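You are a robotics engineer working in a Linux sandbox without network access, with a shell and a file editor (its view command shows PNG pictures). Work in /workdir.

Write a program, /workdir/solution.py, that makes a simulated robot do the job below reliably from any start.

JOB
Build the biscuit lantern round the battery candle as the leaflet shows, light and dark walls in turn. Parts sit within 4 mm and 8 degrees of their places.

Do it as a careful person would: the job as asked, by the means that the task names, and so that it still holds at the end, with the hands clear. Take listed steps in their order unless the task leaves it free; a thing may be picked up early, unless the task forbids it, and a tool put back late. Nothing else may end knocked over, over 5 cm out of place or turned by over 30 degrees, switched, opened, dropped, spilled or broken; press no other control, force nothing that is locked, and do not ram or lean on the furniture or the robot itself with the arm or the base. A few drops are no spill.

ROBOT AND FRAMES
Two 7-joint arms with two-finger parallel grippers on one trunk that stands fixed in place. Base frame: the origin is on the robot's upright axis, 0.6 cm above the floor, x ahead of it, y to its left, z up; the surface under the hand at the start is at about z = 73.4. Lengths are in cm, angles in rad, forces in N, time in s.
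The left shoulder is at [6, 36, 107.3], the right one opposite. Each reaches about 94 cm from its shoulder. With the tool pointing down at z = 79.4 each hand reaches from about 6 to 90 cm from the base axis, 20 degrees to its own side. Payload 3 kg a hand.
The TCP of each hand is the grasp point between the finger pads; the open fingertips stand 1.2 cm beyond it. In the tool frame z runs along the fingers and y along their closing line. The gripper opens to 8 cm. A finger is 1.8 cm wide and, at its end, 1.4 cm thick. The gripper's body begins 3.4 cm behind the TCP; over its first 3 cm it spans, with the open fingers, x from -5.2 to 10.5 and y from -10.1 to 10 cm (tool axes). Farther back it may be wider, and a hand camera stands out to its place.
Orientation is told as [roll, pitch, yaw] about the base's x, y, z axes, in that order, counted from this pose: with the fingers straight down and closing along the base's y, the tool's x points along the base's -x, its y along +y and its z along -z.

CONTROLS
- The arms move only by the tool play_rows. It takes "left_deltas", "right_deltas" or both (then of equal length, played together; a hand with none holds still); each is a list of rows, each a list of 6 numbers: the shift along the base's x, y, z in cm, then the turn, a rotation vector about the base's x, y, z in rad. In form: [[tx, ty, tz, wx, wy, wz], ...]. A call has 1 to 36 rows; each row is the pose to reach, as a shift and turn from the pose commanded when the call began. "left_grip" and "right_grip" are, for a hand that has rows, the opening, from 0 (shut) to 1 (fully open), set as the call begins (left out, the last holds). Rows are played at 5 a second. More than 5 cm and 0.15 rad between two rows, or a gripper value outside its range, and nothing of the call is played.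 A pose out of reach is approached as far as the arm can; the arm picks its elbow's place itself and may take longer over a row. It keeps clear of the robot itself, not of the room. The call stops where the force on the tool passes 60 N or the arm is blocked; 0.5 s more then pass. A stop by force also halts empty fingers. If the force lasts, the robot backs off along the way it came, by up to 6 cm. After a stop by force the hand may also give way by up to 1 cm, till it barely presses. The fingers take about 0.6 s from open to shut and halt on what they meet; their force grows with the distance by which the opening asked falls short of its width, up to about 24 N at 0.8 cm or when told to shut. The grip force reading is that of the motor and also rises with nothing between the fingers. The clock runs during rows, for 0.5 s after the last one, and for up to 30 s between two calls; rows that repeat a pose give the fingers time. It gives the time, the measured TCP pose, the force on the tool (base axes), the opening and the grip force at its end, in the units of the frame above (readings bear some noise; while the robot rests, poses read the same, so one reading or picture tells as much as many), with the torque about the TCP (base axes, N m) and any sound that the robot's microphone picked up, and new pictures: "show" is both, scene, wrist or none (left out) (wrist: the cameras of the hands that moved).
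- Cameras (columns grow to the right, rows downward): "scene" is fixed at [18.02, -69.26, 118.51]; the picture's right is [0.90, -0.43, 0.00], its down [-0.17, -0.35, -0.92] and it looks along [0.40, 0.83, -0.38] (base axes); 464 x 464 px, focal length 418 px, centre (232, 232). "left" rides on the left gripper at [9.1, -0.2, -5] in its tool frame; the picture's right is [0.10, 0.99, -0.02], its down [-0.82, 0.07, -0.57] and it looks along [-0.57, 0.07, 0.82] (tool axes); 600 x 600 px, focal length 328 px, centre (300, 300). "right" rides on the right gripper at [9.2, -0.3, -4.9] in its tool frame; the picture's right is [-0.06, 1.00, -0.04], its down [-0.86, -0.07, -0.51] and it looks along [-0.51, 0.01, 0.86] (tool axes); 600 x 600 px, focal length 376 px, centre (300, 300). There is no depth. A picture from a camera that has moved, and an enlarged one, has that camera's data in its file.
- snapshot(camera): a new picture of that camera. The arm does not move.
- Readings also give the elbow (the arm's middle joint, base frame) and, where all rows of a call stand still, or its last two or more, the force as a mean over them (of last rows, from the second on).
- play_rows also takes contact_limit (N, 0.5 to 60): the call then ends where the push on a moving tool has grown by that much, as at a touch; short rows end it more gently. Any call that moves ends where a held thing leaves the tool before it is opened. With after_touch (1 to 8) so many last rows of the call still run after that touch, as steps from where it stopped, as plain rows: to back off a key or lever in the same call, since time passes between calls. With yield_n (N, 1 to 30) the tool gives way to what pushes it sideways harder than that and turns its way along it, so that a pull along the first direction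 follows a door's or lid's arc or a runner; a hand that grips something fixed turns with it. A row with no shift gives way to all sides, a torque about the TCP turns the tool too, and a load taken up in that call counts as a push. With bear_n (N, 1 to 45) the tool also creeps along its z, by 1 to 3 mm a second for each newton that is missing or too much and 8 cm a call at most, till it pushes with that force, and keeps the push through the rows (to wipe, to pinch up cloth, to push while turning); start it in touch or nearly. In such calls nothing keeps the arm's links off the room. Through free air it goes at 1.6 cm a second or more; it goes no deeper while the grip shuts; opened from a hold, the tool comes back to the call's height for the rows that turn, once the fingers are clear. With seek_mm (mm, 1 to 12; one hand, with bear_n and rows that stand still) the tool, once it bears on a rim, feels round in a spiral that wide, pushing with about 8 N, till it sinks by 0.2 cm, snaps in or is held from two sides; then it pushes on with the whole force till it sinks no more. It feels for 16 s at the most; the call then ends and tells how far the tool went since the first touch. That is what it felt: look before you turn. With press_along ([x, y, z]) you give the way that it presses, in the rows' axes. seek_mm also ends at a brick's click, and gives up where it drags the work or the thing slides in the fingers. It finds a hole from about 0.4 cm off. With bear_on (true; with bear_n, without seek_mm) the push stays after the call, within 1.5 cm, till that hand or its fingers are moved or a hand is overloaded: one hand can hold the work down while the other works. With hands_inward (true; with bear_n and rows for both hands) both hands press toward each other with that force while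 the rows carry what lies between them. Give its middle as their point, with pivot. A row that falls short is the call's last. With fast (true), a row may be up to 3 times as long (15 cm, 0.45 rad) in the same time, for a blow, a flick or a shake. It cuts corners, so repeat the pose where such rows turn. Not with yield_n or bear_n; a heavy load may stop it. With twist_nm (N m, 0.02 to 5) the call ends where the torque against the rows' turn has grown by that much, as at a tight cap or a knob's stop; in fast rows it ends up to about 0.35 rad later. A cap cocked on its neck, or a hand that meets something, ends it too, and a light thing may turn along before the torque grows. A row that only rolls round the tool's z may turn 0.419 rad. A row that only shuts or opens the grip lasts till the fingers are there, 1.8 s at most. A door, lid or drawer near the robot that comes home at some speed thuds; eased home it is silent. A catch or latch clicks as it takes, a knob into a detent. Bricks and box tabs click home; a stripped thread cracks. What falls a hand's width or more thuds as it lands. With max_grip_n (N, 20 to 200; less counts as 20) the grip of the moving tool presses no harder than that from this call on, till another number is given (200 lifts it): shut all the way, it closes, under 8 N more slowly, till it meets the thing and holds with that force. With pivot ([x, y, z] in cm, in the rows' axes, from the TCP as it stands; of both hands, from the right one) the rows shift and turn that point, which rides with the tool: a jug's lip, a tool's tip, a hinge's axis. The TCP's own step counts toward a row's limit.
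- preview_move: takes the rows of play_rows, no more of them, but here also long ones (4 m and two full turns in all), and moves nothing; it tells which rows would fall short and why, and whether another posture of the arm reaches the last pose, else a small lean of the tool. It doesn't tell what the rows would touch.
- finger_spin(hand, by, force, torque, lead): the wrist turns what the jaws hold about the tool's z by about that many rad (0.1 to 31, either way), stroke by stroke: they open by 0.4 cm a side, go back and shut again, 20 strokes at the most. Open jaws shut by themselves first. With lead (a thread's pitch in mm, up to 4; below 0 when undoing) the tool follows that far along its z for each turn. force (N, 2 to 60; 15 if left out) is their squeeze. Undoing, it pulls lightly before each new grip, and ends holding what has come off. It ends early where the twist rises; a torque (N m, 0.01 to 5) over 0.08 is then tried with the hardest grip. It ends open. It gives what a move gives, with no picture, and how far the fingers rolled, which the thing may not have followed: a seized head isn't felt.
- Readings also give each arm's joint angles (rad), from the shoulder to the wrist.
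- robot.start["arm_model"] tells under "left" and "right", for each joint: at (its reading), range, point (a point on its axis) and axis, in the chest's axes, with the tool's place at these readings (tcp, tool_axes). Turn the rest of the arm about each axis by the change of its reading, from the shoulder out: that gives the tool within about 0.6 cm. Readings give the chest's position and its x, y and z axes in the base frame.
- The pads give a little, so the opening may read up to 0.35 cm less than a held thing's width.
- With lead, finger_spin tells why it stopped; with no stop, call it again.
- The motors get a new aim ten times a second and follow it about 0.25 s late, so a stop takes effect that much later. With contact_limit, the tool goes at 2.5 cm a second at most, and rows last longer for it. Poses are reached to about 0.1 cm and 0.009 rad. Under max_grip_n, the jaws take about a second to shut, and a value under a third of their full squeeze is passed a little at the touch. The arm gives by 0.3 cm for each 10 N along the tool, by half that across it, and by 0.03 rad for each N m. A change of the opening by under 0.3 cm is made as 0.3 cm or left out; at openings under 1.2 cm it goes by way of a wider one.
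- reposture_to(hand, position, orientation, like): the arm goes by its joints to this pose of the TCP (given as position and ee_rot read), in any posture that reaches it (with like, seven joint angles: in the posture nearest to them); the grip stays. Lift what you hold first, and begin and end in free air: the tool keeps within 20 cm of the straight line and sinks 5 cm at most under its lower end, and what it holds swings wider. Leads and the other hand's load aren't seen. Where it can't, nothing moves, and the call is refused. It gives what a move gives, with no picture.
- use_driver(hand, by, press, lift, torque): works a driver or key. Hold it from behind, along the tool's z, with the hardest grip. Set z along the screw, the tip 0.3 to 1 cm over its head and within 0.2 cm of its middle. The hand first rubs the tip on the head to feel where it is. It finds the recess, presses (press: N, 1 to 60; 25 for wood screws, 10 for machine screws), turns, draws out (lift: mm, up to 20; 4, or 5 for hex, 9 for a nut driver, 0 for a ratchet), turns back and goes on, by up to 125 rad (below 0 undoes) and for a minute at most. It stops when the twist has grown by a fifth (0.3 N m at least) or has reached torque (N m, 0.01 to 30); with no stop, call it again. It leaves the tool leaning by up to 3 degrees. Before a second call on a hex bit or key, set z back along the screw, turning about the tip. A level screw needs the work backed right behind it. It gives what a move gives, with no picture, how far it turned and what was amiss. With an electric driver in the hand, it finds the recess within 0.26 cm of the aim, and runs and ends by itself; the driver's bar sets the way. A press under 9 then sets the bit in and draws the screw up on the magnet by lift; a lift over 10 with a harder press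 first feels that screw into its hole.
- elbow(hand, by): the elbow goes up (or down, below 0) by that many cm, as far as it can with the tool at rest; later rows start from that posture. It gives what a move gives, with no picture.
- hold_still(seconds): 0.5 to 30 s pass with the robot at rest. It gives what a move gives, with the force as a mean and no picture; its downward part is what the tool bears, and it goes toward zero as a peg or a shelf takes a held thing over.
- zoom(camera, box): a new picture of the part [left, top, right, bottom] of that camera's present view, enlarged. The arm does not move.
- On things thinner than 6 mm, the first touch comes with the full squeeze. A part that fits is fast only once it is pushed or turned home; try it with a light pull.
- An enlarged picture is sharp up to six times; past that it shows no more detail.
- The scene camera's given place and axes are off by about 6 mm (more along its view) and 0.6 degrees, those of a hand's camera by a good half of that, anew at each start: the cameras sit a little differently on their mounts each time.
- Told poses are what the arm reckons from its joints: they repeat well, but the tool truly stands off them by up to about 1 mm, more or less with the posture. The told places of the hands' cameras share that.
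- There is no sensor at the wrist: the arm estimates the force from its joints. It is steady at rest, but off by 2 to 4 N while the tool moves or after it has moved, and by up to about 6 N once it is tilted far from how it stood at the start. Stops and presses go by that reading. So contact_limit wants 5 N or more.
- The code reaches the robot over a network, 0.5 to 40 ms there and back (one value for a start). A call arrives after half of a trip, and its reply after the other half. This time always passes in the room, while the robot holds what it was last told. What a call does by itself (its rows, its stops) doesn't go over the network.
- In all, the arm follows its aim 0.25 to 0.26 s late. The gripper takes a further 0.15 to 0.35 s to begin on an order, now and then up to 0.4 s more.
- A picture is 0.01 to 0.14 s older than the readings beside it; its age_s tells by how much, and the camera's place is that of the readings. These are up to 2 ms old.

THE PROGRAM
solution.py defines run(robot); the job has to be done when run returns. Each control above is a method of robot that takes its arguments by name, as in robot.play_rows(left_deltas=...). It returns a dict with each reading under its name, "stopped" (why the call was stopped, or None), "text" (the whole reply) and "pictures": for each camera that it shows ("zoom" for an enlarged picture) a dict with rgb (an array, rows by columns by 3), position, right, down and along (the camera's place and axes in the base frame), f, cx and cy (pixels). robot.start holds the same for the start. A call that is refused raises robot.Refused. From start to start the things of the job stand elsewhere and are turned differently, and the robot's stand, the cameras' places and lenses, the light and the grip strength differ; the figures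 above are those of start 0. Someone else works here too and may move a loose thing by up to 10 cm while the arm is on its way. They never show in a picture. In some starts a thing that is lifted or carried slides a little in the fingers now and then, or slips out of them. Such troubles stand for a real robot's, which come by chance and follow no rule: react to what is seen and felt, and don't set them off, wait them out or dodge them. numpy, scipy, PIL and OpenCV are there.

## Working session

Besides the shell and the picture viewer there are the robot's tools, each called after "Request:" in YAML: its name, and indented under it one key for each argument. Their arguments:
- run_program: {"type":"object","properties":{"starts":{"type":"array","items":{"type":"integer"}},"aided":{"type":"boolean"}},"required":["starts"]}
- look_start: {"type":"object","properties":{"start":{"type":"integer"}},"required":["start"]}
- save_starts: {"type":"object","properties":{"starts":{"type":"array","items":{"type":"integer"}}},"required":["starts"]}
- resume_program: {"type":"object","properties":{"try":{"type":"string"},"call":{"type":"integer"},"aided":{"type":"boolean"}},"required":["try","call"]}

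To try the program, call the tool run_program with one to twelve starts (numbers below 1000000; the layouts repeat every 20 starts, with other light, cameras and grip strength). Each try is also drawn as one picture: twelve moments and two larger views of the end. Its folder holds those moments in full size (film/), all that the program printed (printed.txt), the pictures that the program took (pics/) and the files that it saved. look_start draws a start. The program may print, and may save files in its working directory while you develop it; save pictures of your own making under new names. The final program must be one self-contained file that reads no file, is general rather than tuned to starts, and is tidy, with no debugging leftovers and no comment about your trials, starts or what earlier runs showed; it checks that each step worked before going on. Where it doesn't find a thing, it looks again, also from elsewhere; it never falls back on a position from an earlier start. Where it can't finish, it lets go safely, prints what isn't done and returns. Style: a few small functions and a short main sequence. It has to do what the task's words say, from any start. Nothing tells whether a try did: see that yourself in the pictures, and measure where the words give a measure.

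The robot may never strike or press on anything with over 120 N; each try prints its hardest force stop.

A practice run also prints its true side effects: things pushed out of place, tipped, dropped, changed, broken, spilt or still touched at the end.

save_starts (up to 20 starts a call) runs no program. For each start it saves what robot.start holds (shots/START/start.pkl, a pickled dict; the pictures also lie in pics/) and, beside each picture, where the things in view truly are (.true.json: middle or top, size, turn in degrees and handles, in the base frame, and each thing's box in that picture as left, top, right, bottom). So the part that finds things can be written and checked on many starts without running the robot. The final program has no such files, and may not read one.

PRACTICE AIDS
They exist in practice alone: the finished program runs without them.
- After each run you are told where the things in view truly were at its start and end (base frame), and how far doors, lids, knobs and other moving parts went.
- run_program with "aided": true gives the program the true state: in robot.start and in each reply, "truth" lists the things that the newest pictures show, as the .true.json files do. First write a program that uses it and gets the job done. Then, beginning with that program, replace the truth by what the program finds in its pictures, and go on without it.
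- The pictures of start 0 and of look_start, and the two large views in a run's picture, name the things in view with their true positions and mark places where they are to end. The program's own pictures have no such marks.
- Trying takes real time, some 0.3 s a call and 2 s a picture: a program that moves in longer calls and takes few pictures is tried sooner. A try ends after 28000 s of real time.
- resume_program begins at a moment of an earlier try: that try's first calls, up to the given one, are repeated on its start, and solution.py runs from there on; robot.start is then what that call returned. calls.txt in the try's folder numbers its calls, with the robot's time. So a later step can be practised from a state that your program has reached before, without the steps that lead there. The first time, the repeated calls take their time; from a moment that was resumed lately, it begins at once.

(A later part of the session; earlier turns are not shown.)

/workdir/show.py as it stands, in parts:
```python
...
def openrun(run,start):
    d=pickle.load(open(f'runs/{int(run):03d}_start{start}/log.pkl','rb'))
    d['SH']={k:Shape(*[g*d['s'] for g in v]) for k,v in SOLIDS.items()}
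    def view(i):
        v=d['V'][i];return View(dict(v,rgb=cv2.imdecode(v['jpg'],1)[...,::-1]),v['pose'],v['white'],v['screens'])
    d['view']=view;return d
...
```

Request:
run_program:
  starts: [701,703,704,706,709,714,716,717,718,719]

```text
start 701: the program ran to its end; ended at 988 s after 666 calls; force stops 0; side effects: none; picture: runs/022_start701/film.png
truly, at the start (base frame, cm): battery candle middle [79.8, 9.3, 77.7], turned -36.0 degrees; star wall middle [59.9, 33.1, 80.3], turned 85.0 degrees; arch wall middle [66.7, 43.7, 80.3], turned 85.0 degrees; star wall middle [63.7, 37.2, 80.3], turned 80.0 degrees; arch wall middle [55.3, 41.1, 80.3], turned 107.0 degrees; star wall middle [70.2, 44.2, 80.3], turned 81.0 degrees; arch wall middle [73.5, 35.8, 80.3], turned 94.0 degrees; lantern roof middle [79.9, -3.2, 79.2], turned -10.0 degrees; large ring biscuit middle [64.8, 1.9, 76.6], turned 51.0 degrees; small ring biscuit middle [52.5, 9.4, 76.6], turned 43.0 degrees; meringue dome middle [51.4, 15.8, 77.1], turned -40.0 degrees; crescent topper middle [54.9, -9.5, 79.0], turned -3.0 degrees; folded teal t-shirt middle [65.5, 68.3, 77.7], turned -85.0 degrees; folded teal t-shirt middle [66.2, 67.6, 75.7], turned -88.0 degrees; cookie pack middle [62.3, -18.0, 76.7], turned -96.0 degrees; lantern base middle [69.0, 19.4, 77.4], turned -86.0 degrees
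truly, at the end (base frame, cm): battery candle middle [69.0, 19.4, 79.6], turned -8.0 degrees; star wall middle [71.6, 15.3, 82.2], turned 33.0 degrees; arch wall middle [66.9, 15.1, 82.2], turned -26.0 degrees; star wall middle [71.2, 23.7, 82.2], turned -26.0 degrees; arch wall middle [66.4, 23.3, 82.2], turned -147.0 degrees; star wall middle [64.3, 19.0, 82.2], turned 94.0 degrees; arch wall middle [73.8, 19.7, 82.2], turned 93.0 degrees; lantern roof middle [69.0, 19.3, 89.2], turned -27.0 degrees; large ring biscuit middle [69.0, 19.2, 87.9], turned 94.0 degrees; small ring biscuit middle [69.0, 19.2, 89.2], turned 71.0 degrees; meringue dome middle [69.0, 19.3, 90.9], turned -10.0 degrees; crescent topper middle [68.9, 19.2, 93.1], turned -86.0 degrees; brown carton back bottom flap middle [51.2, -56.8, 76.1], turned to 0.0 degrees (shut 90.0, open 0.0); brown carton front bottom flap middle [57.6, -43.3, 75.2], turned to 0.0 degrees (shut 90.0, open 0.0); brown carton left bottom flap middle [59.4, -40.3, 75.8], turned to 0.0 degrees (shut 90.0, open 0.0); cookie pack middle [55.3, -28.8, 77.3], turned -30.0 degrees
truly, parts that move: brown carton back bottom flap turns from 90 (shut) to 0 (open) degrees: 0 at the start, 0 to 0 on the way, 0 at the end; brown carton front bottom flap turns from 90 (shut) to 0 (open) degrees: 0 at the start, 0 to 0 on the way, 0 at the end; brown carton left bottom flap turns from 90 (shut) to 0 (open) degrees: 0 at the start, 0 to 0 on the way, 0 at the end
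Trouble: injected
The lantern is built.

start 703: the program ran to its end; ended at 1071 s after 693 calls; force stops 0; side effects: none; picture: runs/022_start703/film.png
truly, at the start (base frame, cm): battery candle middle [38.3, 35.5, 77.3], turned -114.0 degrees; star wall middle [43.0, 40.4, 79.9], turned 101.0 degrees; arch wall middle [44.3, 33.2, 79.9], turned -96.0 degrees; star wall middle [53.2, 40.7, 79.9], turned 96.0 degrees; arch wall middle [51.6, 31.4, 79.9], turned -100.0 degrees; star wall middle [63.0, 41.1, 79.9], turned 102.0 degrees; arch wall middle [59.2, 33.3, 79.9], turned 95.0 degrees; lantern roof middle [70.0, -7.4, 78.9], turned 63.0 degrees; large ring biscuit middle [71.5, 17.9, 76.2], turned 153.0 degrees; small ring biscuit middle [40.6, 2.4, 76.2], turned 42.0 degrees; meringue dome middle [45.2, 3.0, 76.7], turned 99.0 degrees; crescent topper middle [47.3, -8.9, 78.6], turned -103.0 degrees; lantern base middle [58.4, 16.3, 77.1], turned -84.0 degrees; wooden parts board middle [56.4, 16.0, 75.7], turned -84.0 degrees; cookie pack middle [56.3, -23.9, 78.6], turned -123.0 degrees; cookie pack middle [68.5, -23.7, 76.3], turned -97.0 degrees
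truly, at the end (base frame, cm): battery candle middle [58.4, 16.2, 79.2], turned -101.0 degrees; star wall middle [61.2, 12.3, 81.8], turned -144.0 degrees; arch wall middle [55.7, 20.1, 81.8], turned -144.0 degrees; star wall middle [53.7, 15.7, 81.8], turned 96.0 degrees; arch wall middle [63.1, 16.7, 81.8], turned 96.0 degrees; star wall middle [60.3, 20.6, 81.8], turned 156.0 degrees; arch wall middle [56.4, 11.8, 81.8], turned 155.0 degrees; lantern roof middle [58.4, 16.2, 88.8], turned 156.0 degrees; large ring biscuit middle [58.4, 16.3, 87.5], turned -72.0 degrees; small ring biscuit middle [58.4, 16.3, 88.8], turned 27.0 degrees; meringue dome middle [58.4, 16.3, 90.6], turned 142.0 degrees; crescent topper middle [58.4, 16.1, 92.7], turned -85.0 degrees; cookie pack middle [49.4, -35.2, 76.3], turned -88.0 degrees; brown carton left bottom flap middle [50.9, -48.4, 75.4], turned to 0.0 degrees (shut 90.0, open 0.0); brown carton front bottom flap middle [50.9, -52.0, 74.8], turned to 0.0 degrees (shut 90.0, open 0.0); brown carton left wall middle [59.4, -47.5, 75.4], turned to 2.0 degrees (shut 90.0, open 0.0)
truly, parts that move: brown carton left bottom flap turns from 90 (shut) to 0 (open) degrees: 0 at the start, 0 to 0 on the way, 0 at the end; brown carton front bottom flap turns from 90 (shut) to 0 (open) degrees: 0 at the start, 0 to 0 on the way, 0 at the end; brown carton left wall turns from 90 (shut) to 0 (open) degrees: 2 at the start, 2 to 2 on the way, 2 at the end
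Trouble: injected
The lantern is built.

start 704: the program ran to its end; ended at 1350 s after 973 calls; force stops 0; side effects: none; picture: runs/022_start704/film.png
truly, at the start (base frame, cm): battery candle middle [59.8, 13.4, 76.2], turned -151.0 degrees; star wall middle [54.8, 15.5, 78.6], turned -109.0 degrees; arch wall middle [64.3, 15.4, 78.6], turned -95.0 degrees; star wall middle [62.4, 22.9, 78.6], turned -110.0 degrees; arch wall middle [55.6, 25.5, 78.6], turned -92.0 degrees; star wall middle [72.3, 22.9, 78.6], turned 85.0 degrees; arch wall middle [69.1, 14.7, 78.6], turned 79.0 degrees; lantern roof middle [71.9, -20.4, 77.6], turned 151.0 degrees; large ring biscuit middle [49.9, -30.3, 74.1], turned -81.0 degrees; small ring biscuit middle [46.9, -17.0, 75.2], turned -74.0 degrees; meringue dome middle [50.3, 11.9, 75.6], turned -101.0 degrees; crescent topper middle [50.6, -20.3, 77.4], turned -174.0 degrees; lantern base middle [65.3, 0.2, 76.0], turned -95.0 degrees; wooden parts board middle [63.4, 0.4, 74.7], turned -95.0 degrees; cookie pack middle [68.9, -37.0, 75.4], turned -104.0 degrees; washing-up liquid middle [95.4, -28.8, 84.7], turned -95.0 degrees
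truly, at the end (base frame, cm): battery candle middle [65.3, 0.2, 77.9], turned 180.0 degrees; star wall middle [60.9, 0.6, 80.4], turned -95.0 degrees; arch wall middle [63.4, 4.2, 80.4], turned 25.0 degrees; star wall middle [67.8, 3.9, 80.4], turned 145.0 degrees; arch wall middle [62.5, -3.7, 80.4], turned -35.0 degrees; star wall middle [67.2, -3.8, 80.4], turned -155.0 degrees; arch wall middle [69.7, -0.1, 80.4], turned 85.0 degrees; lantern roof middle [65.3, 0.2, 86.9], turned 145.0 degrees; large ring biscuit middle [65.3, 0.2, 85.7], turned -141.0 degrees; small ring biscuit middle [65.3, 0.2, 86.9], turned -164.0 degrees; meringue dome middle [65.3, 0.2, 88.6], turned -72.0 degrees; crescent topper middle [65.4, 0.2, 90.5], turned -95.0 degrees; cookie pack middle [46.8, -47.4, 76.3], turned 87.0 degrees; cookie pack middle [53.5, -38.9, 75.4], turned -99.0 degrees; cookie pack middle [58.7, -48.4, 75.4], turned -97.0 degrees; brown carton left bottom flap middle [45.6, -61.8, 74.5], turned to 0.0 degrees (shut 90.0, open 0.0)
truly, parts that move: brown carton left bottom flap turns from 90 (shut) to 0 (open) degrees: 0 at the start, 0 to 0 on the way, 0 at the end
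Trouble: injected
The lantern is built.

start 706: the program ran to its end; ended at 1710 s after 894 calls; force stops 0; side effects: none; picture: runs/022_start706/film.png
truly, at the start (base frame, cm): battery candle middle [82.7, -4.1, 77.6], turned 45.0 degrees; star wall middle [65.1, 9.9, 80.1], turned 93.0 degrees; arch wall middle [57.1, 20.0, 80.1], turned 85.0 degrees; star wall middle [74.3, 12.7, 80.1], turned -89.0 degrees; arch wall middle [57.1, 12.3, 80.1], turned 96.0 degrees; star wall middle [71.8, 20.5, 80.1], turned 92.0 degrees; arch wall middle [66.5, 20.8, 80.1], turned -89.0 degrees; lantern roof middle [77.5, -29.3, 79.0], turned 10.0 degrees; large ring biscuit middle [84.4, -14.7, 76.5], turned -75.0 degrees; small ring biscuit middle [50.8, -25.0, 76.2], turned 101.0 degrees; meringue dome middle [72.5, -17.4, 77.0], turned -114.0 degrees; crescent topper middle [54.3, -29.2, 78.8], turned 87.0 degrees; folded teal t-shirt middle [67.8, 46.2, 77.7], turned -87.0 degrees; folded teal t-shirt middle [68.4, 45.5, 75.7], turned -90.0 degrees; cookie pack middle [61.6, -41.5, 76.5], turned -101.0 degrees; lantern base middle [69.5, -2.8, 77.3], turned -89.0 degrees
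truly, at the end (base frame, cm): battery candle middle [69.6, -2.9, 79.4], turned 61.0 degrees; star wall middle [71.9, -6.8, 81.9], turned -149.0 degrees; arch wall middle [57.1, 20.0, 80.1], turned 85.0 degrees; star wall middle [71.7, 1.1, 81.9], turned -29.0 degrees; arch wall middle [57.1, 12.3, 80.1], turned 96.0 degrees; star wall middle [69.7, 20.6, 78.6], turned 91.0 degrees; arch wall middle [66.0, 20.8, 80.1], turned -89.0 degrees; lantern roof middle [77.5, -29.3, 79.0], turned 10.0 degrees; large ring biscuit middle [84.5, -14.7, 76.5], turned -75.0 degrees; small ring biscuit middle [50.7, -25.0, 76.2], turned 101.0 degrees; meringue dome middle [72.5, -17.4, 77.0], turned -114.0 degrees; crescent topper middle [54.3, -29.2, 78.8], turned 87.0 degrees; cookie pack middle [55.0, -53.3, 76.5], turned -85.0 degrees; cookie pack middle [61.6, -41.5, 76.5], turned -101.0 degrees; folded teal t-shirt middle [67.8, 46.2, 77.7], turned -87.0 degrees; cookie pack middle [67.3, -52.1, 77.6], turned 153.0 degrees
Trouble: injected
Trouble: the star wall does not go into its seat
Trouble: the star wall has moved
Trouble: the star wall has moved
Trouble: the star wall has moved
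Trouble: the star wall has moved
Trouble: the star wall has moved
Trouble: the star wall has moved
Trouble: the star wall has moved
Trouble: the star wall has moved
Trouble: the star wall has moved
Trouble: the star wall has moved
Trouble: the star wall has moved
Trouble: the star wall has moved
Not done: star wall, arch wall, arch wall, arch wall, roof, large ring, small ring, dome, crescent.

start 709: the program ran to its end; ended at 1244 s after 835 calls; force stops 0; side effects: none; picture: runs/022_start709/film.png
truly, at the start (base frame, cm): battery candle middle [79.3, 9.7, 77.3], turned 106.0 degrees; star wall middle [64.1, 28.4, 79.8], turned 74.0 degrees; arch wall middle [55.9, 28.5, 79.8], turned 66.0 degrees; star wall middle [62.5, 18.6, 79.8], turned 95.0 degrees; arch wall middle [56.9, 18.6, 79.8], turned 84.0 degrees; star wall middle [70.4, 26.0, 79.8], turned 77.0 degrees; arch wall middle [70.0, 17.1, 79.8], turned 93.0 degrees; lantern roof middle [69.7, -20.5, 78.8], turned -104.0 degrees; large ring biscuit middle [49.7, 10.3, 76.3], turned 169.0 degrees; small ring biscuit middle [45.4, -9.7, 76.3], turned -138.0 degrees; meringue dome middle [80.5, 1.0, 76.3], turned 92.0 degrees; crescent topper middle [47.6, -22.3, 78.5], turned -102.0 degrees; lantern base middle [65.0, 2.4, 77.1], turned -96.0 degrees; wooden parts board middle [63.2, 2.6, 75.8], turned -96.0 degrees; cookie pack middle [46.2, -34.5, 76.4], turned -106.0 degrees; folded teal t-shirt middle [69.9, 51.3, 77.5], turned -95.0 degrees
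truly, at the end (base frame, cm): battery candle middle [65.1, 2.4, 79.1], turned 15.0 degrees; star wall middle [67.7, 6.0, 81.6], turned -36.0 degrees; arch wall middle [62.4, -1.3, 81.6], turned -36.0 degrees; star wall middle [60.5, 2.9, 81.6], turned 84.0 degrees; arch wall middle [63.2, 6.5, 81.6], turned -156.0 degrees; star wall middle [66.8, -1.7, 81.6], turned 24.0 degrees; arch wall middle [69.6, 1.9, 81.6], turned -96.0 degrees; lantern roof middle [65.0, 2.5, 88.2], turned -96.0 degrees; large ring biscuit middle [65.1, 2.4, 87.0], turned 164.0 degrees; small ring biscuit middle [65.1, 2.5, 88.2], turned -138.0 degrees; meringue dome middle [65.0, 2.5, 89.9], turned 110.0 degrees; crescent topper middle [65.0, 2.5, 91.9], turned -95.0 degrees; cookie pack middle [45.3, -43.2, 76.4], turned -104.0 degrees; cookie pack middle [46.2, -34.5, 76.4], turned -106.0 degrees; cookie pack middle [56.8, -47.7, 76.4], turned -93.0 degrees; brown carton left bottom flap middle [43.9, -59.1, 75.6], turned to 0.0 degrees (shut 90.0, open 0.0)
truly, parts that move: brown carton left bottom flap turns from 90 (shut) to 0 (open) degrees: 0 at the start, 0 to 0 on the way, 0 at the end
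Trouble: injected
The lantern is built.

start 714: the program ran to its end; ended at 1706 s after 1203 calls; force stops 0; side effects: none; picture: runs/022_start714/film.png
truly, at the start (base frame, cm): battery candle middle [48.5, 19.1, 74.7], turned 68.0 degrees; star wall middle [56.6, 27.0, 78.2], turned 92.0 degrees; arch wall middle [66.1, 37.3, 78.2], turned 84.0 degrees; star wall middle [72.7, 30.3, 78.2], turned 97.0 degrees; arch wall middle [55.3, 36.8, 78.2], turned 98.0 degrees; star wall middle [69.4, 37.3, 78.2], turned 114.0 degrees; arch wall middle [65.4, 29.5, 78.2], turned 97.0 degrees; lantern roof middle [80.0, -5.9, 77.2], turned -47.0 degrees; large ring biscuit middle [59.9, 1.8, 74.8], turned 92.0 degrees; small ring biscuit middle [56.0, 11.2, 74.8], turned -139.0 degrees; meringue dome middle [49.8, 11.7, 74.1], turned -64.0 degrees; crescent topper middle [57.2, -12.8, 77.0], turned -139.0 degrees; lantern base middle [69.4, 14.8, 75.6], turned -83.0 degrees; wooden parts board middle [67.5, 14.6, 74.3], turned -83.0 degrees; cookie pack middle [64.0, -24.8, 75.9], turned 36.0 degrees; folded teal t-shirt middle [63.4, 63.5, 76.0], turned -82.0 degrees
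truly, at the end (base frame, cm): battery candle middle [69.4, 14.8, 77.5], turned 23.0 degrees; star wall middle [65.0, 14.2, 80.0], turned -83.0 degrees; arch wall middle [67.6, 10.7, 80.0], turned -23.0 degrees; star wall middle [71.1, 18.8, 80.0], turned 156.0 degrees; arch wall middle [73.8, 15.3, 80.0], turned 97.0 degrees; star wall middle [72.0, 11.2, 80.0], turned -144.0 degrees; arch wall middle [66.8, 18.4, 80.0], turned -144.0 degrees; lantern roof middle [69.4, 14.8, 86.5], turned 36.0 degrees; large ring biscuit middle [69.3, 14.8, 85.3], turned 66.0 degrees; small ring biscuit middle [69.4, 14.9, 86.5], turned -126.0 degrees; meringue dome middle [69.4, 14.9, 88.1], turned -63.0 degrees; crescent topper middle [69.4, 14.8, 90.1], turned -83.0 degrees; cookie pack middle [58.8, -35.7, 77.5], turned -70.0 degrees; brown carton left bottom flap middle [57.1, -52.7, 74.1], turned to 0.0 degrees (shut 90.0, open 0.0); brown carton front bottom flap middle [58.0, -56.2, 73.4], turned to 0.0 degrees (shut 90.0, open 0.0); brown carton left wall middle [65.0, -49.7, 74.1], turned to 2.0 degrees (shut 90.0, open 0.0)
truly, parts that move: brown carton left wall turns from 90 (shut) to 0 (open) degrees: 2 at the start, 2 to 2 on the way, 2 at the end; brown carton left bottom flap turns from 90 (shut) to 0 (open) degrees: 0 at the start, 0 to 0 on the way, 0 at the end; brown carton front bottom flap turns from 90 (shut) to 0 (open) degrees: 0 at the start, 0 to 0 on the way, 0 at the end; brown carton left top flap turns from 90 (shut) to 0 (open) degrees: 0 at the start, 0 to 0 on the way, 0 at the end
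Trouble: injected
Trouble: the star wall does not sit right
The lantern is built.

start 716: the program ran to its end; ended at 1652 s after 1059 calls; force stops 0; side effects: none; picture: runs/022_start716/film.png
truly, at the start (base frame, cm): battery candle middle [68.7, -1.6, 76.6], turned -129.0 degrees; star wall middle [64.8, 25.3, 79.1], turned -109.0 degrees; arch wall middle [76.6, 36.7, 79.1], turned 88.0 degrees; star wall middle [72.3, 25.8, 79.1], turned 82.0 degrees; arch wall middle [60.6, 35.5, 79.1], turned -107.0 degrees; star wall middle [69.0, 36.5, 79.1], turned 73.0 degrees; arch wall middle [78.1, 26.9, 79.1], turned 88.0 degrees; lantern roof middle [77.4, -14.9, 78.1], turned 112.0 degrees; large ring biscuit middle [59.7, 0.9, 75.5], turned 15.0 degrees; small ring biscuit middle [63.1, -8.1, 75.5], turned -38.0 degrees; meringue dome middle [61.5, -18.5, 75.4], turned -113.0 degrees; crescent topper middle [54.2, -12.5, 77.8], turned 93.0 degrees; cookie pack middle [62.1, -27.9, 75.7], turned -96.0 degrees; cookie pack middle [55.3, -34.7, 75.7], turned -131.0 degrees; folded teal t-shirt middle [73.8, 60.8, 76.7], turned -91.0 degrees; folded teal t-shirt middle [74.4, 60.0, 74.7], turned -94.0 degrees
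truly, at the end (base frame, cm): battery candle middle [72.2, 11.7, 78.4], turned 172.0 degrees; star wall middle [74.3, 7.7, 80.9], turned -153.0 degrees; arch wall middle [69.7, 7.8, 80.9], turned -32.0 degrees; star wall middle [67.7, 11.8, 80.9], turned 88.0 degrees; arch wall middle [76.8, 11.6, 80.9], turned 88.0 degrees; star wall middle [74.7, 15.5, 80.9], turned -32.0 degrees; arch wall middle [70.1, 15.8, 80.9], turned -152.0 degrees; lantern roof middle [72.3, 11.7, 87.6], turned -152.0 degrees; large ring biscuit middle [72.3, 11.7, 86.4], turned -110.0 degrees; small ring biscuit middle [72.3, 11.8, 87.6], turned -37.0 degrees; meringue dome middle [72.2, 11.8, 89.3], turned 56.0 degrees; crescent topper middle [72.3, 11.9, 91.3], turned 88.0 degrees; cookie pack middle [55.3, -34.7, 75.7], turned -131.0 degrees; brown carton front bottom flap middle [57.0, -54.2, 74.2], turned to 0.0 degrees (shut 90.0, open 0.0); brown carton left bottom flap middle [59.6, -51.9, 74.8], turned to 0.0 degrees (shut 90.0, open 0.0); brown carton back bottom flap middle [46.9, -65.3, 75.1], turned to 0.0 degrees (shut 90.0, open 0.0)
truly, parts that move: brown carton front bottom flap turns from 90 (shut) to 0 (open) degrees: 0 at the start, 0 to 0 on the way, 0 at the end; brown carton left bottom flap turns from 90 (shut) to 0 (open) degrees: 0 at the start, 0 to 0 on the way, 0 at the end; brown carton back bottom flap turns from 90 (shut) to 0 (open) degrees: 0 at the start, 0 to 0 on the way, 0 at the end
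Trouble: injected
Trouble: the large ring has moved
Trouble: the arch wall does not sit right
Trouble: the right arm stopped: stopped in row 8 (right hand): the held thing left the tool; the commanded pose is now the measured one
The lantern is built.

start 717: the program ran to its end; ended at 1412 s after 971 calls; force stops 0; side effects: none; picture: runs/022_start717/film.png
truly, at the start (base frame, cm): battery candle middle [58.8, 11.3, 77.9], turned 25.0 degrees; star wall middle [67.2, 11.6, 80.5], turned -95.0 degrees; arch wall middle [73.9, 20.6, 80.5], turned 72.0 degrees; star wall middle [84.4, 7.9, 80.5], turned 72.0 degrees; arch wall middle [75.1, 10.8, 80.5], turned 85.0 degrees; star wall middle [82.0, 20.0, 80.5], turned 94.0 degrees; arch wall middle [69.6, 19.2, 80.5], turned -110.0 degrees; lantern roof middle [82.8, -22.5, 79.4], turned -36.0 degrees; large ring biscuit middle [87.1, -12.7, 76.8], turned -156.0 degrees; small ring biscuit middle [71.6, -24.8, 76.8], turned 12.0 degrees; meringue dome middle [71.8, 7.2, 77.2], turned -44.0 degrees; crescent topper middle [60.5, -29.2, 79.1], turned -31.0 degrees; folded teal t-shirt middle [80.1, 43.4, 77.9], turned -94.0 degrees; folded teal t-shirt middle [80.7, 42.7, 75.8], turned -97.0 degrees; cookie pack middle [61.0, -43.7, 76.8], turned -82.0 degrees; lantern base middle [76.1, -5.5, 77.6], turned -95.0 degrees
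truly, at the end (base frame, cm): battery candle middle [76.0, -5.6, 79.8], turned 69.0 degrees; star wall middle [77.9, -10.0, 82.4], turned -156.0 degrees; arch wall middle [80.7, -6.1, 82.4], turned 85.0 degrees; star wall middle [78.8, -1.8, 82.4], turned -36.0 degrees; arch wall middle [74.1, -1.3, 82.4], turned -156.0 degrees; star wall middle [71.3, -5.2, 82.4], turned 84.0 degrees; arch wall middle [73.1, -9.5, 82.4], turned 144.0 degrees; lantern roof middle [76.0, -5.6, 89.4], turned -36.0 degrees; large ring biscuit middle [76.0, -5.6, 88.1], turned -156.0 degrees; small ring biscuit middle [76.0, -5.6, 89.4], turned 40.0 degrees; meringue dome middle [75.9, -5.6, 91.2], turned 45.0 degrees; crescent topper middle [75.9, -5.6, 93.3], turned 83.0 degrees; cookie pack middle [57.1, -52.9, 76.8], turned -92.0 degrees; cookie pack middle [61.0, -43.7, 76.8], turned -82.0 degrees; brown carton left bottom flap middle [55.8, -67.3, 76.0], turned to 0.0 degrees (shut 90.0, open 0.0); cookie pack middle [69.0, -54.0, 76.8], turned -97.0 degrees
truly, parts that move: brown carton left bottom flap turns from 90 (shut) to 0 (open) degrees: 0 at the start, 0 to 0 on the way, 0 at the end
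Trouble: injected
Trouble: the crescent has moved
The lantern is built.

start 718: the program ran to its end; ended at 1533 s after 1043 calls; force stops 0; side effects: none; picture: runs/022_start718/film.png
truly, at the start (base frame, cm): battery candle middle [49.7, -12.8, 75.7], turned 176.0 degrees; star wall middle [72.7, 19.1, 78.9], turned 90.0 degrees; arch wall middle [66.6, 28.3, 78.9], turned 92.0 degrees; star wall middle [57.4, 18.7, 78.9], turned 97.0 degrees; arch wall middle [65.2, 21.0, 78.9], turned 100.0 degrees; star wall middle [71.7, 28.7, 78.9], turned 86.0 degrees; arch wall middle [56.4, 28.6, 78.9], turned 79.0 degrees; lantern roof middle [77.9, -16.9, 77.8], turned -39.0 degrees; large ring biscuit middle [53.8, -2.9, 75.2], turned 98.0 degrees; small ring biscuit middle [50.6, -25.3, 74.8], turned 39.0 degrees; meringue dome middle [56.1, -14.7, 75.7], turned -64.0 degrees; crescent topper middle [53.7, -22.2, 77.6], turned -30.0 degrees; cookie pack middle [58.2, -36.1, 77.6], turned -80.0 degrees; folded teal t-shirt middle [67.8, 52.8, 76.3], turned -87.0 degrees; folded teal t-shirt middle [68.4, 52.1, 74.3], turned -90.0 degrees; cookie pack middle [69.5, -43.9, 77.6], turned -83.0 degrees
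truly, at the end (base frame, cm): battery candle middle [69.8, 3.9, 78.2], turned -95.0 degrees; star wall middle [72.3, -0.2, 80.8], turned -148.0 degrees; arch wall middle [67.5, -0.3, 80.8], turned 152.0 degrees; star wall middle [65.1, 3.7, 80.8], turned 92.0 degrees; arch wall middle [67.4, 7.9, 80.8], turned -147.0 degrees; star wall middle [72.0, 8.0, 80.8], turned 152.0 degrees; arch wall middle [74.5, 4.0, 80.8], turned -88.0 degrees; lantern roof middle [69.8, 3.9, 87.7], turned -28.0 degrees; large ring biscuit middle [69.8, 3.9, 86.4], turned 60.0 degrees; small ring biscuit middle [69.8, 3.9, 87.7], turned 46.0 degrees; meringue dome middle [69.8, 3.9, 89.4], turned -171.0 degrees; crescent topper middle [69.8, 3.9, 91.6], turned 91.0 degrees; cookie pack middle [54.8, -46.9, 76.1], turned 97.0 degrees; cookie pack middle [58.2, -36.1, 77.6], turned -80.0 degrees; brown carton left bottom flap middle [51.7, -63.6, 74.4], turned to 0.0 degrees (shut 90.0, open 0.0); cookie pack middle [69.5, -43.9, 77.6], turned -83.0 degrees
truly, parts that move: brown carton left bottom flap turns from 90 (shut) to 0 (open) degrees: 0 at the start, 0 to 0 on the way, 0 at the end
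Trouble: injected
Trouble: the arch wall does not sit right
The lantern is built.

start 719: the program ran to its end; ended at 1376 s after 934 calls; force stops 0; side effects: none; picture: runs/022_start719/film.png
truly, at the start (base frame, cm): 
truly, at the end (base frame, cm): battery candle middle [66.2, 8.9, 79.3], turned 117.0 degrees; star wall middle [61.4, 9.2, 81.9], turned -94.0 degrees; arch wall middle [64.1, 13.2, 81.9], turned 26.0 degrees; star wall middle [68.2, 4.7, 81.9], turned -154.0 degrees; arch wall middle [63.5, 5.0, 81.9], turned 145.0 degrees; star wall middle [68.8, 12.9, 81.9], turned -34.0 degrees; arch wall middle [70.9, 8.6, 81.9], turned -94.0 degrees; lantern roof middle [66.1, 8.9, 88.8], turned 86.0 degrees; large ring biscuit middle [66.1, 9.0, 87.6], turned 75.0 degrees; small ring biscuit middle [66.0, 9.0, 88.9], turned 29.0 degrees; meringue dome middle [66.2, 9.0, 90.6], turned -166.0 degrees; crescent topper middle [66.1, 9.0, 92.7], turned 84.0 degrees; cookie pack middle [46.0, -37.1, 76.3], turned -72.0 degrees; brown carton left bottom flap middle [47.0, -53.3, 75.6], turned to 0.0 degrees (shut 90.0, open 0.0); brown carton front bottom flap middle [46.4, -56.8, 75.0], turned to 0.0 degrees (shut 90.0, open 0.0); brown carton left wall middle [55.5, -54.0, 75.6], turned to 2.0 degrees (shut 90.0, open 0.0)
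truly, parts that move: brown carton left wall turns from 90 (shut) to 0 (open) degrees: 2 at the start, 2 to 2 on the way, 2 at the end; brown carton left bottom flap turns from 90 (shut) to 0 (open) degrees: 0 at the start, 0 to 0 on the way, 0 at the end; brown carton front bottom flap turns from 90 (shut) to 0 (open) degrees: 0 at the start, 0 to 0 on the way, 0 at the end
Trouble: injected
Trouble: the dome cannot be gripped where it is
Trouble: the dome cannot be gripped where it is
Trouble: the dome does not sit right
Trouble: the dome does not sit right
The lantern is built.
```

```bash
cd /workdir; grep -n "TROUBLE" runs/022_start706/log.txt | head -3; awk 'NR>=55 && NR<=175' runs/022_start706/log.txt | grep -v "feel\|^.\{12,14\}plan" | cut -c1-200
```

```text
54: 200.7 c127 TROUBLE injected
154: 429.5 c275 TROUBLE the star wall does not go into its seat
198: 603.7 c368 TROUBLE the star wall has moved
 236.6 c154 REPOSTURE left [0.342, -0.642, -0.513, 2.601, -0.326, 1.141, 0.058] [-0.209, -0.56, -0.01, 2.611, -0.002, 1.089, -0.216] None
 246.6 c162 survey#24 [('large', 84.3, -14.8, 76.5, 2), ('roof', 77.4, -29.3, 79.0, 0), ('small', 50.7, -25.0, 76.2, 28), ('dome', 72.4, -17.4, 76.9, 2), ('arch ', 57.1, 20.0, 80.0, 0), ('cresc', 54.3
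 281.8 c170 survey#25 [('star ', 69.6, 20.6, 78.5, 53), (3,)]  []
 288.9 c174    fit#26 star wall q0.73 col0.73 n1 [0.07 0.00 -0.13 | -0.0 -0.2 -0.0] 
 312.5 c189   play left {'contact_limit': 9} miss [0.06 -0.00 0.03 | -0.3 0.0 0.0] gap 1.66 0.0 F [ 0.   0.5 -0.2] 
 312.5 c190    fit#27 star wall q0.86 col0.56 n1 [-0.02 -0.03 0.00 | 0.1 0.0 0.1] 
 312.5 c190    fit#28 star wall q0.76 col0.63 n1 [0.01 0.03 0.00 | -0.1 -0.1 0.1] 
 315.4 c191   play left {'contact_limit': 9} miss [-0.02 0.00 0.02 | -0.1 0.0 0.0] gap 1.66 0.0 F [0.3 0.6 0.8] 
 324.7 c200 PINCH 0.57 0.55 2.5 True 9s
 329.4 c204    fit#29 base q0.89 col0.77 n1 [-0.12 0.12 0.01 | 0.0 -0.0 0.3] 
 329.4 c204    fit#30 base q0.86 col0.67 n1 [0.07 -0.24 0.02 | -0.0 0.0 -0.1] 
 329.4 c204    fit#31 base q0.87 col0.69 n1 [-0.00 -0.00 0.01 | 0.0 -0.0 -0.0] 
 329.4 c204    fit#32 star wall q0.79 col0.51 n1 [-0.05 0.02 0.06 | 0.4 0.3 -0.1] 
 329.4 c204   slip [0.02 -0.02 -0.06 | -0.2 0.4 0.1]
 331.7 c207    fit#33 base q0.87 col0.68 n1 [-0.07 0.20 0.01 | 0.0 0.0 0.0] 
 331.7 c207    fit#34 base q0.86 col0.69 n1 [0.15 -0.15 0.00 | -0.0 0.0 0.0] 
 331.7 c207    fit#35 base q0.86 col0.69 n1 [0.00 0.00 0.00 | 0.0 0.0 0.1] 
 331.7 c207    fit#36 star wall q0.79 col0.49 n1 [0.01 0.01 0.02 | 0.2 -0.2 -0.0] 
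 331.7 c207   slip [0.00 0.00 -0.02 | -0.2 -0.1 0.0]
 335.5 c209   play left {'contact_limit': 8} miss [-0.03 -0.00 -0.09 | -0.1 0.0 0.1] gap 0.55 2.1 F [-0.5  0.3  2.9] 
 335.5 c211    fit#37 base q0.88 col0.71 n1 [-0.15 0.10 -0.01 | -0.0 0.0 -0.0] 
 335.5 c211    fit#38 base q0.87 col0.63 n1 [0.15 -0.09 -0.02 | 0.0 0.0 -0.1] 
 335.5 c211    fit#39 base q0.87 col0.64 n1 [-0.00 0.00 -0.01 | -0.0 0.0 -0.0] 
 335.5 c211    fit#40 star wall q0.78 col0.48 n1 [-0.03 0.01 -0.06 | -0.0 0.1 -0.0] 
 335.5 c211   slip [0.03 0.00 0.06 | 0.1 0.0 0.0]
 339.1 c215    fit#41 base q0.87 col0.66 n1 [-0.14 0.15 0.01 | 0.0 -0.0 0.1] 
 339.1 c215    fit#42 base q0.84 col0.65 n1 [0.13 -0.16 0.01 | -0.0 0.0 0.1] 
 339.1 c215    fit#43 base q0.86 col0.65 n1 [-0.00 -0.00 0.00 | 0.0 0.0 -0.0] 
 339.1 c215    fit#44 star wall q0.75 col0.52 n1 [0.02 -0.01 0.03 | 0.1 -0.0 -0.1] 
 339.1 c215 SEATED star wall [-0.02 -0.01 0.03 | -0.1 -0.0 -0.1]
 354.5 c222    fit#45 star wall q0.67 col0.72 n5 [0.00 -0.02 -0.02 | -0.1 0.0 0.6] 
 364.6 c227   play left {'contact_limit': 9} miss [0.01 -0.04 0.04 | 0.2 0.1 0.1] gap 1.56 0.0 F [-0.1  1.1  0.2] 
 364.6 c228    fit#46 star wall q0.87 col0.63 n1 [-0.03 0.04 -0.01 | -0.1 0.2 0.1] 
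 364.6 c228    fit#47 star wall q0.72 col0.67 n1 [0.02 -0.04 0.01 | 0.2 -0.2 0.2] 
 367.5 c229   play left {'contact_limit': 9} miss [0.02 0.01 0.00 | 0.2 0.1 0.1] gap 1.56 0.0 F [0.1 0.4 1.2] 
 376.8 c238 PINCH 0.57 0.55 1.6 True 9s
 381.0 c242    fit#48 base q0.84 col0.61 n1 [0.37 -0.49 0.01 | -0.0 -0.0 -0.1] 
 381.0 c242    fit#49 base q0.85 col0.69 n1 [-0.36 0.55 0.00 | -0.0 -0.0 -0.1] 
 381.0 c242    fit#50 base q0.65 col0.67 n7 [-0.00 0.00 0.01 | -0.0 -0.0 0.0] 
 381.0 c242    fit#51 star wall q0.85 col0.54 n1 [0.01 -0.43 0.20 | -0.5 0.2 -0.0] 
 381.0 c242   slip [-0.40 0.01 -0.20 | 0.2 -0.5 0.0]
 384.7 c245    fit#52 base q0.83 col0.58 n1 [0.32 -0.60 0.01 | -0.0 -0.0 0.1] 
 384.7 c245    fit#53 base q0.87 col0.64 n1 [-0.32 0.58 -0.03 | 0.0 0.0 -0.1] 
 384.7 c245    fit#54 base q0.65 col0.36 n11 [0.19 -0.59 0.11 | -0.1 0.0 0.3] 
 384.7 c245    fit#55 star wall q0.88 col0.57 n1 [0.00 -0.06 0.04 | 0.1 0.0 0.0] 
 384.7 c245   slip [-0.07 0.00 -0.04 | 0.0 0.1 -0.0]
 391.2 c247   play left {'contact_limit': 8} miss [-0.03 -0.03 -0.15 | 0.2 0.0 -0.1] gap 0.58 2.0 F [-1.4 -1.   3.5] 
 391.2 c249    fit#56 base q0.83 col0.70 n1 [-0.03 -0.01 -0.01 | -0.0 -0.0 -0.2] 
 391.2 c249    fit#57 base q0.84 col0.64 n1 [-0.18 0.59 -0.08 | 0.0 0.0 -0.0] 
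 391.2 c249    fit#58 base q0.65 col0.64 n8 [0.01 -0.01 -0.06 | 0.0 0.0 -0.1] 
 391.2 c249    fit#59 star wall q0.83 col0.52 n1 [-0.04 0.00 -0.15 | -0.3 0.6 -0.2] 
 391.2 c249   slip [0.02 -0.01 0.16 | 0.6 -0.3 0.2]
 396.0 c253    fit#60 base q0.84 col0.55 n1 [0.44 -0.55 0.02 | -0.0 -0.0 0.2] 
 396.0 c253    fit#61 base q0.83 col0.60 n1 [-0.37 0.56 -0.01 | 0.0 -0.0 -0.1] 
 396.0 c253    fit#62 base q0.63 col0.37 n11 [0.29 -0.57 0.07 | -0.1 -0.0 -0.0] 
 396.0 c253    fit#63 star wall q0.88 col0.53 n1 [0.04 0.01 0.14 | -0.2 -0.6 0.1] 
 396.0 c253   slip [0.02 0.00 -0.14 | -0.6 -0.2 -0.1]
 402.4 c255   play left {'contact_limit': 8} miss [0.00 0.03 -0.14 | -0.1 -0.3 -0.0] gap 0.6 3.0 F [-1.3  0.9  3.8] 
 402.4 c257    fit#64 base q0.83 col0.69 n1 [-0.02 -0.02 -0.01 | -0.0 -0.0 -0.2] 
 402.4 c257    fit#65 base q0.86 col0.60 n1 [-0.22 0.59 -0.07 | 0.0 0.0 -0.0] 
 402.4 c257    fit#66 base q0.64 col0.59 n7 [0.01 -0.01 -0.04 | 0.0 0.0 -0.0] 
 402.4 c257    fit#67 star wall q0.83 col0.52 n1 [-0.09 -0.00 -0.19 | -0.1 1.5 0.1] 
 402.4 c257   slip [-0.00 -0.01 0.19 | 1.5 -0.0 -0.1]
 405.5 c258   play left {} miss [0.01 0.05 0.90 | 0.0 -0.2 -0.0] gap 0.58 1.7 F [-0.2 -2.   1.7] stopped in row 3 (left hand): the held thing left the tool; the commanded pose is now the measured one
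 405.5 c258   TEXT ["left joints allow a turn about the tool's z of: [3.142, -3.316]", 'stopped in row 3 (left hand): the held thing left the tool; the commanded pose is now the measured one'] [65.29 
 407.5 c262    fit#68 base q0.84 col0.57 n1 [0.44 -0.57 0.02 | -0.0 -0.0 0.0] 
 407.5 c262    fit#69 base q0.85 col0.65 n1 [-0.42 0.55 0.01 | -0.0 -0.0 -0.0] 
 407.5 c262    fit#70 base q0.64 col0.38 n11 [0.32 -0.56 0.07 | -0.1 -0.0 -0.0] 
 407.5 c262    fit#71 star wall q0.88 col0.54 n1 [0.08 0.02 0.09 | 0.1 -1.4 -0.1] 
 407.5 c262   slip [0.01 0.00 -0.09 | -1.4 0.1 0.1]
 413.9 c264   play left {'contact_limit': 8} miss [0.02 0.06 -0.01 | 0.0 0.1 0.2] gap 0.55 1.8 F [-1.1  0.3  1. ] 
 413.9 c266    fit#72 base q0.81 col0.65 n1 [-0.06 -0.01 -0.00 | -0.0 -0.0 0.0] 
 413.9 c266    fit#73 base q0.86 col0.65 n1 [-0.30 0.62 -0.07 | 0.0 0.0 0.1] 
 413.9 c266    fit#74 base q0.62 col0.64 n10 [0.01 -0.01 -0.03 | 0.0 0.0 0.0] 
 413.9 c266    fit#75 star wall q0.83 col0.78 n1 [0.01 -0.04 0.91 | -0.4 -0.1 0.1] 
 413.9 c266   slip [-0.01 0.01 -0.90 | -0.1 -0.4 -0.1]
 418.5 c270    fit#76 base q0.83 col0.63 n1 [0.45 -0.61 0.02 | -0.0 -0.0 -0.1] 
 418.5 c270    fit#77 base q0.87 col0.62 n1 [-0.43 0.60 0.01 | 0.0 0.0 0.0] 
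 418.5 c270    fit#78 base q0.63 col0.61 n10 [-0.00 0.01 0.02 | 0.0 0.0 0.1] 
 418.5 c270    fit#79 star wall q0.89 col0.85 n1 [0.01 -0.01 0.20 | -0.1 -0.0 0.2] 
 418.5 c270   slip [-0.00 0.01 -0.20 | -0.0 -0.1 -0.2]
 424.9 c272   play left {'contact_limit': 8} miss [-0.03 0.01 -0.05 | -0.2 0.2 0.0] gap 0.55 1.5 F [-0.2 -0.3  1.9] 
 424.9 c274    fit#80 base q0.84 col0.71 n1 [0.33 -0.59 0.01 | -0.0 -0.0 -0.2] 
 424.9 c274    fit#81 base q0.87 col0.60 n1 [-0.36 0.60 -0.04 | 0.0 0.0 0.2] 
 424.9 c274    fit#82 base q0.62 col0.61 n11 [0.01 -0.00 -0.01 | 0.0 0.0 -0.1] 
 424.9 c274    fit#83 star wall q0.87 col0.81 n1 [-0.00 -0.07 -0.14 | 11.1 0.1 0.1] 
 424.9 c274   slip [-0.47 -0.00 0.07 | -0.1 11.1 -0.0]
 429.5 c275 TROUBLE the star wall does not go into its seat
 442.7 c280   play left {'contact_limit': 8} miss [-0.02 -0.03 -0.01 | 0.2 0.1 -0.1] gap 0.55 1.7 F [-0.7 -0.3  0.1] 
 478.4 c305 survey#84 [('small', 50.7, -25.0, 76.2, 27), ('roof', 77.4, -29.3, 79.0, 0), ('large', 84.3, -14.7, 76.5, 3), ('dome', 72.4, -17.4, 76.9, 3), ('arch ', 57.1, 20.1, 80.0, 0), ('star ', 60.3
 513.2 c313 survey#85 [('star ', 69.7, 20.6, 78.3, 53), (3,)]  []
 520.1 c316 REPOSTURE left [-0.831, -0.661, 0.557, 2.601, 0.367, 1.147, -0.525] [-0.213, -0.562, -0.003, 2.615, -0.005, 1.086, -0.211] None
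 527.8 c320    fit#86 star wall q0.77 col0.69 n1 [-0.00 0.02 -0.03 | 0.0 0.0 0.0] 
 536.7 c323   play right {'contact_limit': 9} miss [0.05 -0.02 -0.01 | 0.2 -0.2 -0.3] gap 1.56 0.0 F [0.4 0.6 1.4] 
 536.7 c324    fit#87 star wall q0.86 col0.58 n1 [-0.01 0.03 -0.00 | -0.1 -0.2 0.9] 
 536.7 c324    fit#88 star wall q0.81 col0.63 n1 [0.01 -0.02 -0.01 | 0.1 0.1 -0.5] 
 539.7 c325   play right {'contact_limit': 9} miss [0.00 -0.01 -0.01 | 0.0 0.1 0.1] gap 1.56 0.0 F [-1.6 -0.8  1.4] 
 548.9 c334 PINCH 0.57 0.55 2.2 True 9s
 554.4 c338    fit#89 base q0.86 col0.68 n1 [0.10 -0.15 0.01 | 0.0 -0.0 -0.0] 
 554.4 c338    fit#90 base q0.83 col0.64 n1 [-0.12 0.06 0.01 | 0.0 0.0 0.2] 
 554.4 c338    fit#91 base q0.85 col0.64 n1 [-0.00 0.00 0.01 | 0.0 -0.0 -0.2] 
 554.4 c338    fit#92 star wall q0.89 col0.40 n1 [-0.03 -0.01 0.07 | 0.2 -0.1 -0.5] 
 554.4 c338   slip [0.04 0.01 -0.07 | -0.1 -0.2 0.5]
 556.7 c341    fit#93 base q0.85 col0.62 n1 [0.12 -0.04 0.01 | 0.0 -0.0 -0.1] 
```

```bash
cd /workdir && for s in 714 716 718 719; do echo == $s; grep -B9 "TROUBLE the .* does not sit\|TROUBLE the right" runs/022_start$s/log.txt | grep -v "^.\{12,14\}plan" | cut -c1-190; done
```

```text
== 714
 631.2 c432    fit#73 star wall q0.86 col0.45 n1 [0.10 -0.20 -0.02 | 0.3 0.1 0.2] 
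 631.2 c432   slip [-0.15 -0.05 0.18 | -0.3 0.3 -0.0]
 633.4 c435    fit#74 star wall q0.88 col0.39 n1 [0.00 -0.04 -0.01 | -0.2 -0.1 -0.5] 
 633.4 c435   slip [-0.01 -0.01 0.04 | 0.3 -0.2 0.4]
 635.8 c438   play left {'contact_limit': 8} miss [0.02 -0.04 -0.02 | -0.2 0.0 0.1] gap 4.1 3.0 F [-1.7 -0.9  2.2] 
 635.8 c440    fit#75 star wall q0.87 col0.28 n1 [-0.00 -0.02 0.18 | 0.2 -0.0 0.2] 
 635.8 c440   slip [-0.14 -0.02 -0.12 | -0.2 0.1 -0.1]
 639.8 c444    fit#76 star wall q0.36 col0.19 n4 [-0.30 0.09 0.10 | -0.6 -0.8 -1.6] FAIL
 639.8 c444 NOT SEATED star wall [-0.00 0.00 0.00 | 0.0 0.0 0.0]
 639.8 c444 TROUBLE the star wall does not sit right
== 716
 902.2 c562    fit#143 arch wall q0.73 col0.14 n1 [0.08 0.02 -0.05 | 1.0 -0.2 2.1] 
 902.2 c562   slip [0.09 -0.06 -0.02 | -1.1 -0.3 -2.0]
 904.2 c565    fit#144 arch wall q0.71 col0.16 n1 [-0.02 -0.09 -0.01 | -1.2 0.7 0.5] 
 904.2 c565   slip [0.02 0.01 -0.02 | -1.2 0.1 0.8]
 906.6 c568   play right {'contact_limit': 8} miss [-0.05 0.05 -0.01 | 0.1 0.1 -0.0] gap 4.25 2.0 F [-0.9  0.1 -0.6] 
 906.6 c570    fit#145 arch wall q0.68 col0.12 n3 [0.04 -0.06 -0.06 | 0.1 0.0 -0.1] 
 906.6 c570   slip [0.09 0.02 -0.03 | 0.1 -0.1 0.1]
 910.2 c574    fit#146 arch wall q0.20 col0.06 n4 [-0.46 0.45 0.07 | -0.7 -0.3 0.1] FAIL
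 910.2 c574 NOT SEATED arch wall [-0.00 0.00 0.00 | 0.0 0.0 -0.0]
 910.2 c574 TROUBLE the arch wall does not sit right
--
1271.1 c798   play right {'contact_limit': 9} miss [-0.04 0.01 0.03 | 0.0 0.1 0.2] gap 6.3 0.0 F [ 0.   0.4 -0.9] 
1278.5 c805   feel 5.33 0.6
1285.9 c812   feel 5.29 2.5
1293.3 c819   feel 5.29 3.3
1293.3 c819 PINCH 5.33 5.29 3.5 True 22s
1296.8 c821 SOUND ['heard: thud']
1296.8 c821   play right {} miss [7.80 -12.41 -1.55 | -2.9 -0.0 -13.9] gap 5.18 0.1 F [-0.8  0.2 -0.8] stopped in row 8 (right hand): the held thing left the tool; the commanded pose is now 
1296.8 c821   TEXT ["right joints allow a turn about the tool's z of: [2.618, -3.84]", 'heard: thud', 'stopped in row 8 (right hand): the held thing left the tool; the commanded pose is now 
1306.9 c831   feel 5.18 0.0
1306.9 c831 TROUBLE the right arm stopped: stopped in row 8 (right hand): the held thing left the tool; the commanded pose is now the measured one
== 718
 782.0 c527    fit#139 arch wall q0.73 col0.21 n1 [-0.00 -0.16 0.03 | 0.5 -0.4 -0.8] 
 782.0 c527   slip [0.10 -0.05 -0.12 | 0.7 -0.7 0.5]
 783.8 c530    fit#140 arch wall q0.71 col0.18 n1 [0.01 0.01 0.01 | 0.0 -0.0 0.1] 
 783.8 c530   slip [-0.02 -0.00 0.00 | -0.0 -0.0 -0.1]
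 786.2 c533   play right {'contact_limit': 8} miss [-0.10 -0.02 -0.04 | 0.4 -0.2 -0.0] gap 4.4 2.2 F [-2.1 -1.1  3.4] 
 786.2 c535    fit#141 arch wall q0.72 col0.19 n1 [-0.01 0.00 -0.01 | 0.0 0.1 0.1] 
 786.2 c535   slip [0.01 0.00 0.01 | -0.1 0.0 -0.0]
 790.1 c539    fit#142 arch wall q0.19 col0.07 n4 [0.40 0.34 -0.05 | -1.6 -0.5 0.5] FAIL
 790.1 c539 NOT SEATED arch wall [0.00 0.00 0.00 | 0.0 0.0 -0.0]
 790.1 c539 TROUBLE the arch wall does not sit right
== 719
1033.8 c702    fit#227 dome q0.70 col0.63 n2 [-0.19 0.01 0.11 | 1.2 -9.6 -0.5] 
1033.8 c702   slip [0.23 0.00 -0.04 | -1.5 -9.5 -0.1]
1035.8 c703   play left {'contact_limit': 8} miss [0.01 0.01 0.02 | 0.1 0.1 -0.2] gap 3.34 1.0 F [0.3 0.2 1.1] 
1039.2 c707    fit#228 roof q0.88 col0.52 n1 [-0.31 -0.16 -0.00 | 0.0 -0.0 -0.1] 
1039.2 c707    fit#229 roof q0.87 col0.52 n1 [0.05 0.14 0.00 | -0.1 -0.1 -0.1] 
1039.2 c707    fit#230 base q0.84 col0.11 n1 [-0.01 -0.02 -0.01 | -0.0 -0.0 -0.2] 
1039.2 c707    fit#231 roof q0.88 col0.52 n1 [0.01 0.02 0.01 | 0.0 0.0 0.2] 
1039.2 c707    fit#232 dome q0.49 col0.50 n4 [0.38 0.05 0.12 | -0.1 0.4 0.0] 
1039.2 c707 NOT SEATED dome [0.35 -0.12 0.12 | 0.1 0.4 0.0]
1039.2 c707 TROUBLE the dome does not sit right
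--
1132.3 c767    fit#250 roof q0.77 col0.41 n1 [0.01 0.02 0.01 | 0.0 -0.0 0.1] 
1132.3 c767    fit#251 dome q0.64 col0.64 n8 [-0.13 0.12 -0.14 | 3.6 9.8 -2.8] 
1132.3 c767   slip [0.18 0.08 0.10 | -0.4 10.5 2.5]
1136.7 c771    fit#252 roof q0.82 col0.43 n1 [-0.01 -0.11 0.01 | 0.1 -0.0 0.1] 
1136.7 c771    fit#253 roof q0.75 col0.50 n1 [0.02 0.12 -0.01 | 0.0 0.2 0.1] 
1136.7 c771    fit#254 base q0.77 col0.21 n1 [0.01 0.02 -0.02 | 0.0 -0.0 0.0] 
1136.7 c771    fit#255 roof q0.79 col0.49 n1 [-0.01 -0.02 0.02 | 0.0 -0.0 0.0] 
1136.7 c771    fit#256 dome q0.51 col0.66 n4 [0.40 -0.05 0.10 | -0.0 0.5 0.2] 
1136.7 c771 NOT SEATED dome [0.18 -0.35 0.10 | 0.4 0.3 0.2]
1136.7 c771 TROUBLE the dome does not sit right
```

```bash
cd /workdir && python3 show.py 22:706 29 30 48 49 51 56 57 59 83 && python3 - <<'E'
from show import *
d=openrun(22,706)
for n in (29,30,48,49,56,57,89,90):
    r=d['R'][n];v=d['V'][r['views'][0]]
    j=[x for x in d['J'] if x[0]<=v['call']][-1][4]
    print(n,v['side'],r['after'][:3,3].round(2),'cam',v['pose'][:3,3].round(1),round(v['f']),round(v['cx']),round(v['cy']),j[v['side']+'_joint angles'])
print(d['board'][:3,3],d['s'])
E
head -2 runs/022_start706/log.txt | cut -c1-200; head -1 runs/021_start606/log.txt runs/020_start506/log.txt
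```

```text
29 right [69.3  -2.66 75.82] cam [ 65.1 -35.9 105.8] 961 270 578 [0.07, 0.183, -0.065, 1.923, 0.82, 1.065, -1.815]
30 left [69.37 -2.9  75.84] cam [63.7  5.3 94.9] 357 300 300 [0.223, 0.833, 0.375, 1.311, -0.318, 1.058, 0.141]
48 right [69.81 -3.34 75.85] cam [ 14.4  -7.3 113. ] 1423 268 628 [0.278, -1.304, 0.843, 2.796, 0.445, 0.923, 0.574]
49 left [69.44 -2.79 75.85] cam [64.6  5.9 94.9] 357 300 300 [0.103, 0.773, 0.616, 1.518, -0.494, 1.011, -0.693]
56 right [69.6  -3.41 75.94] cam [ 14.4  -7.3 113. ] 1721 276 755 [0.269, -1.311, 0.848, 2.794, 0.457, 0.929, 0.564]
57 left [69.43 -2.82 75.86] cam [64.7  5.8 89.7] 357 300 300 [0.14, 0.857, 0.569, 1.504, -0.532, 0.944, -0.674]
89 left [69.65 -2.95 75.78] cam [ 56.1  27.4 105.7] 974 237 534 [0.361, -0.08, -0.14, 2.278, 0.902, 0.689, -1.562]
90 right [69.53 -2.89 75.79] cam [ 63.8 -10.9  96.1] 356 300 300 [0.284, 0.726, 0.175, 1.449, -0.145, 0.986, -0.038]
[69.45 -2.86 75.84] 0.9484802994076857
  58.6 c34 base [69.45 -2.86 75.84 | 0.0 0.0 1.5] 0.9484802994076857 [array([166.96, 174.89, 164.19]), array([186.42, 192.42, 179.12])]
  86.7 c52    fit#0 base q0.56 col0.85 n1 [0.01 -0.10 -0.01 | 0.0 -0.0 -0.1] 
==> runs/021_start606/log.txt <==
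  59.3 c34 base [69.47 -2.84 76.06 | 0.0 0.0 1.5] 0.9486809982944464 [array([164.82, 157.03, 157.51]), array([203.07, 193.5 , 193.23])]

==> runs/020_start506/log.txt <==
  61.0 c34 base [69.44 -2.90 75.93 | 0.0 0.0 1.6] 0.9469679079178039 [array([195.22, 195.58, 193.8 ]), array([205.01, 201.51, 197.3 ])]
```

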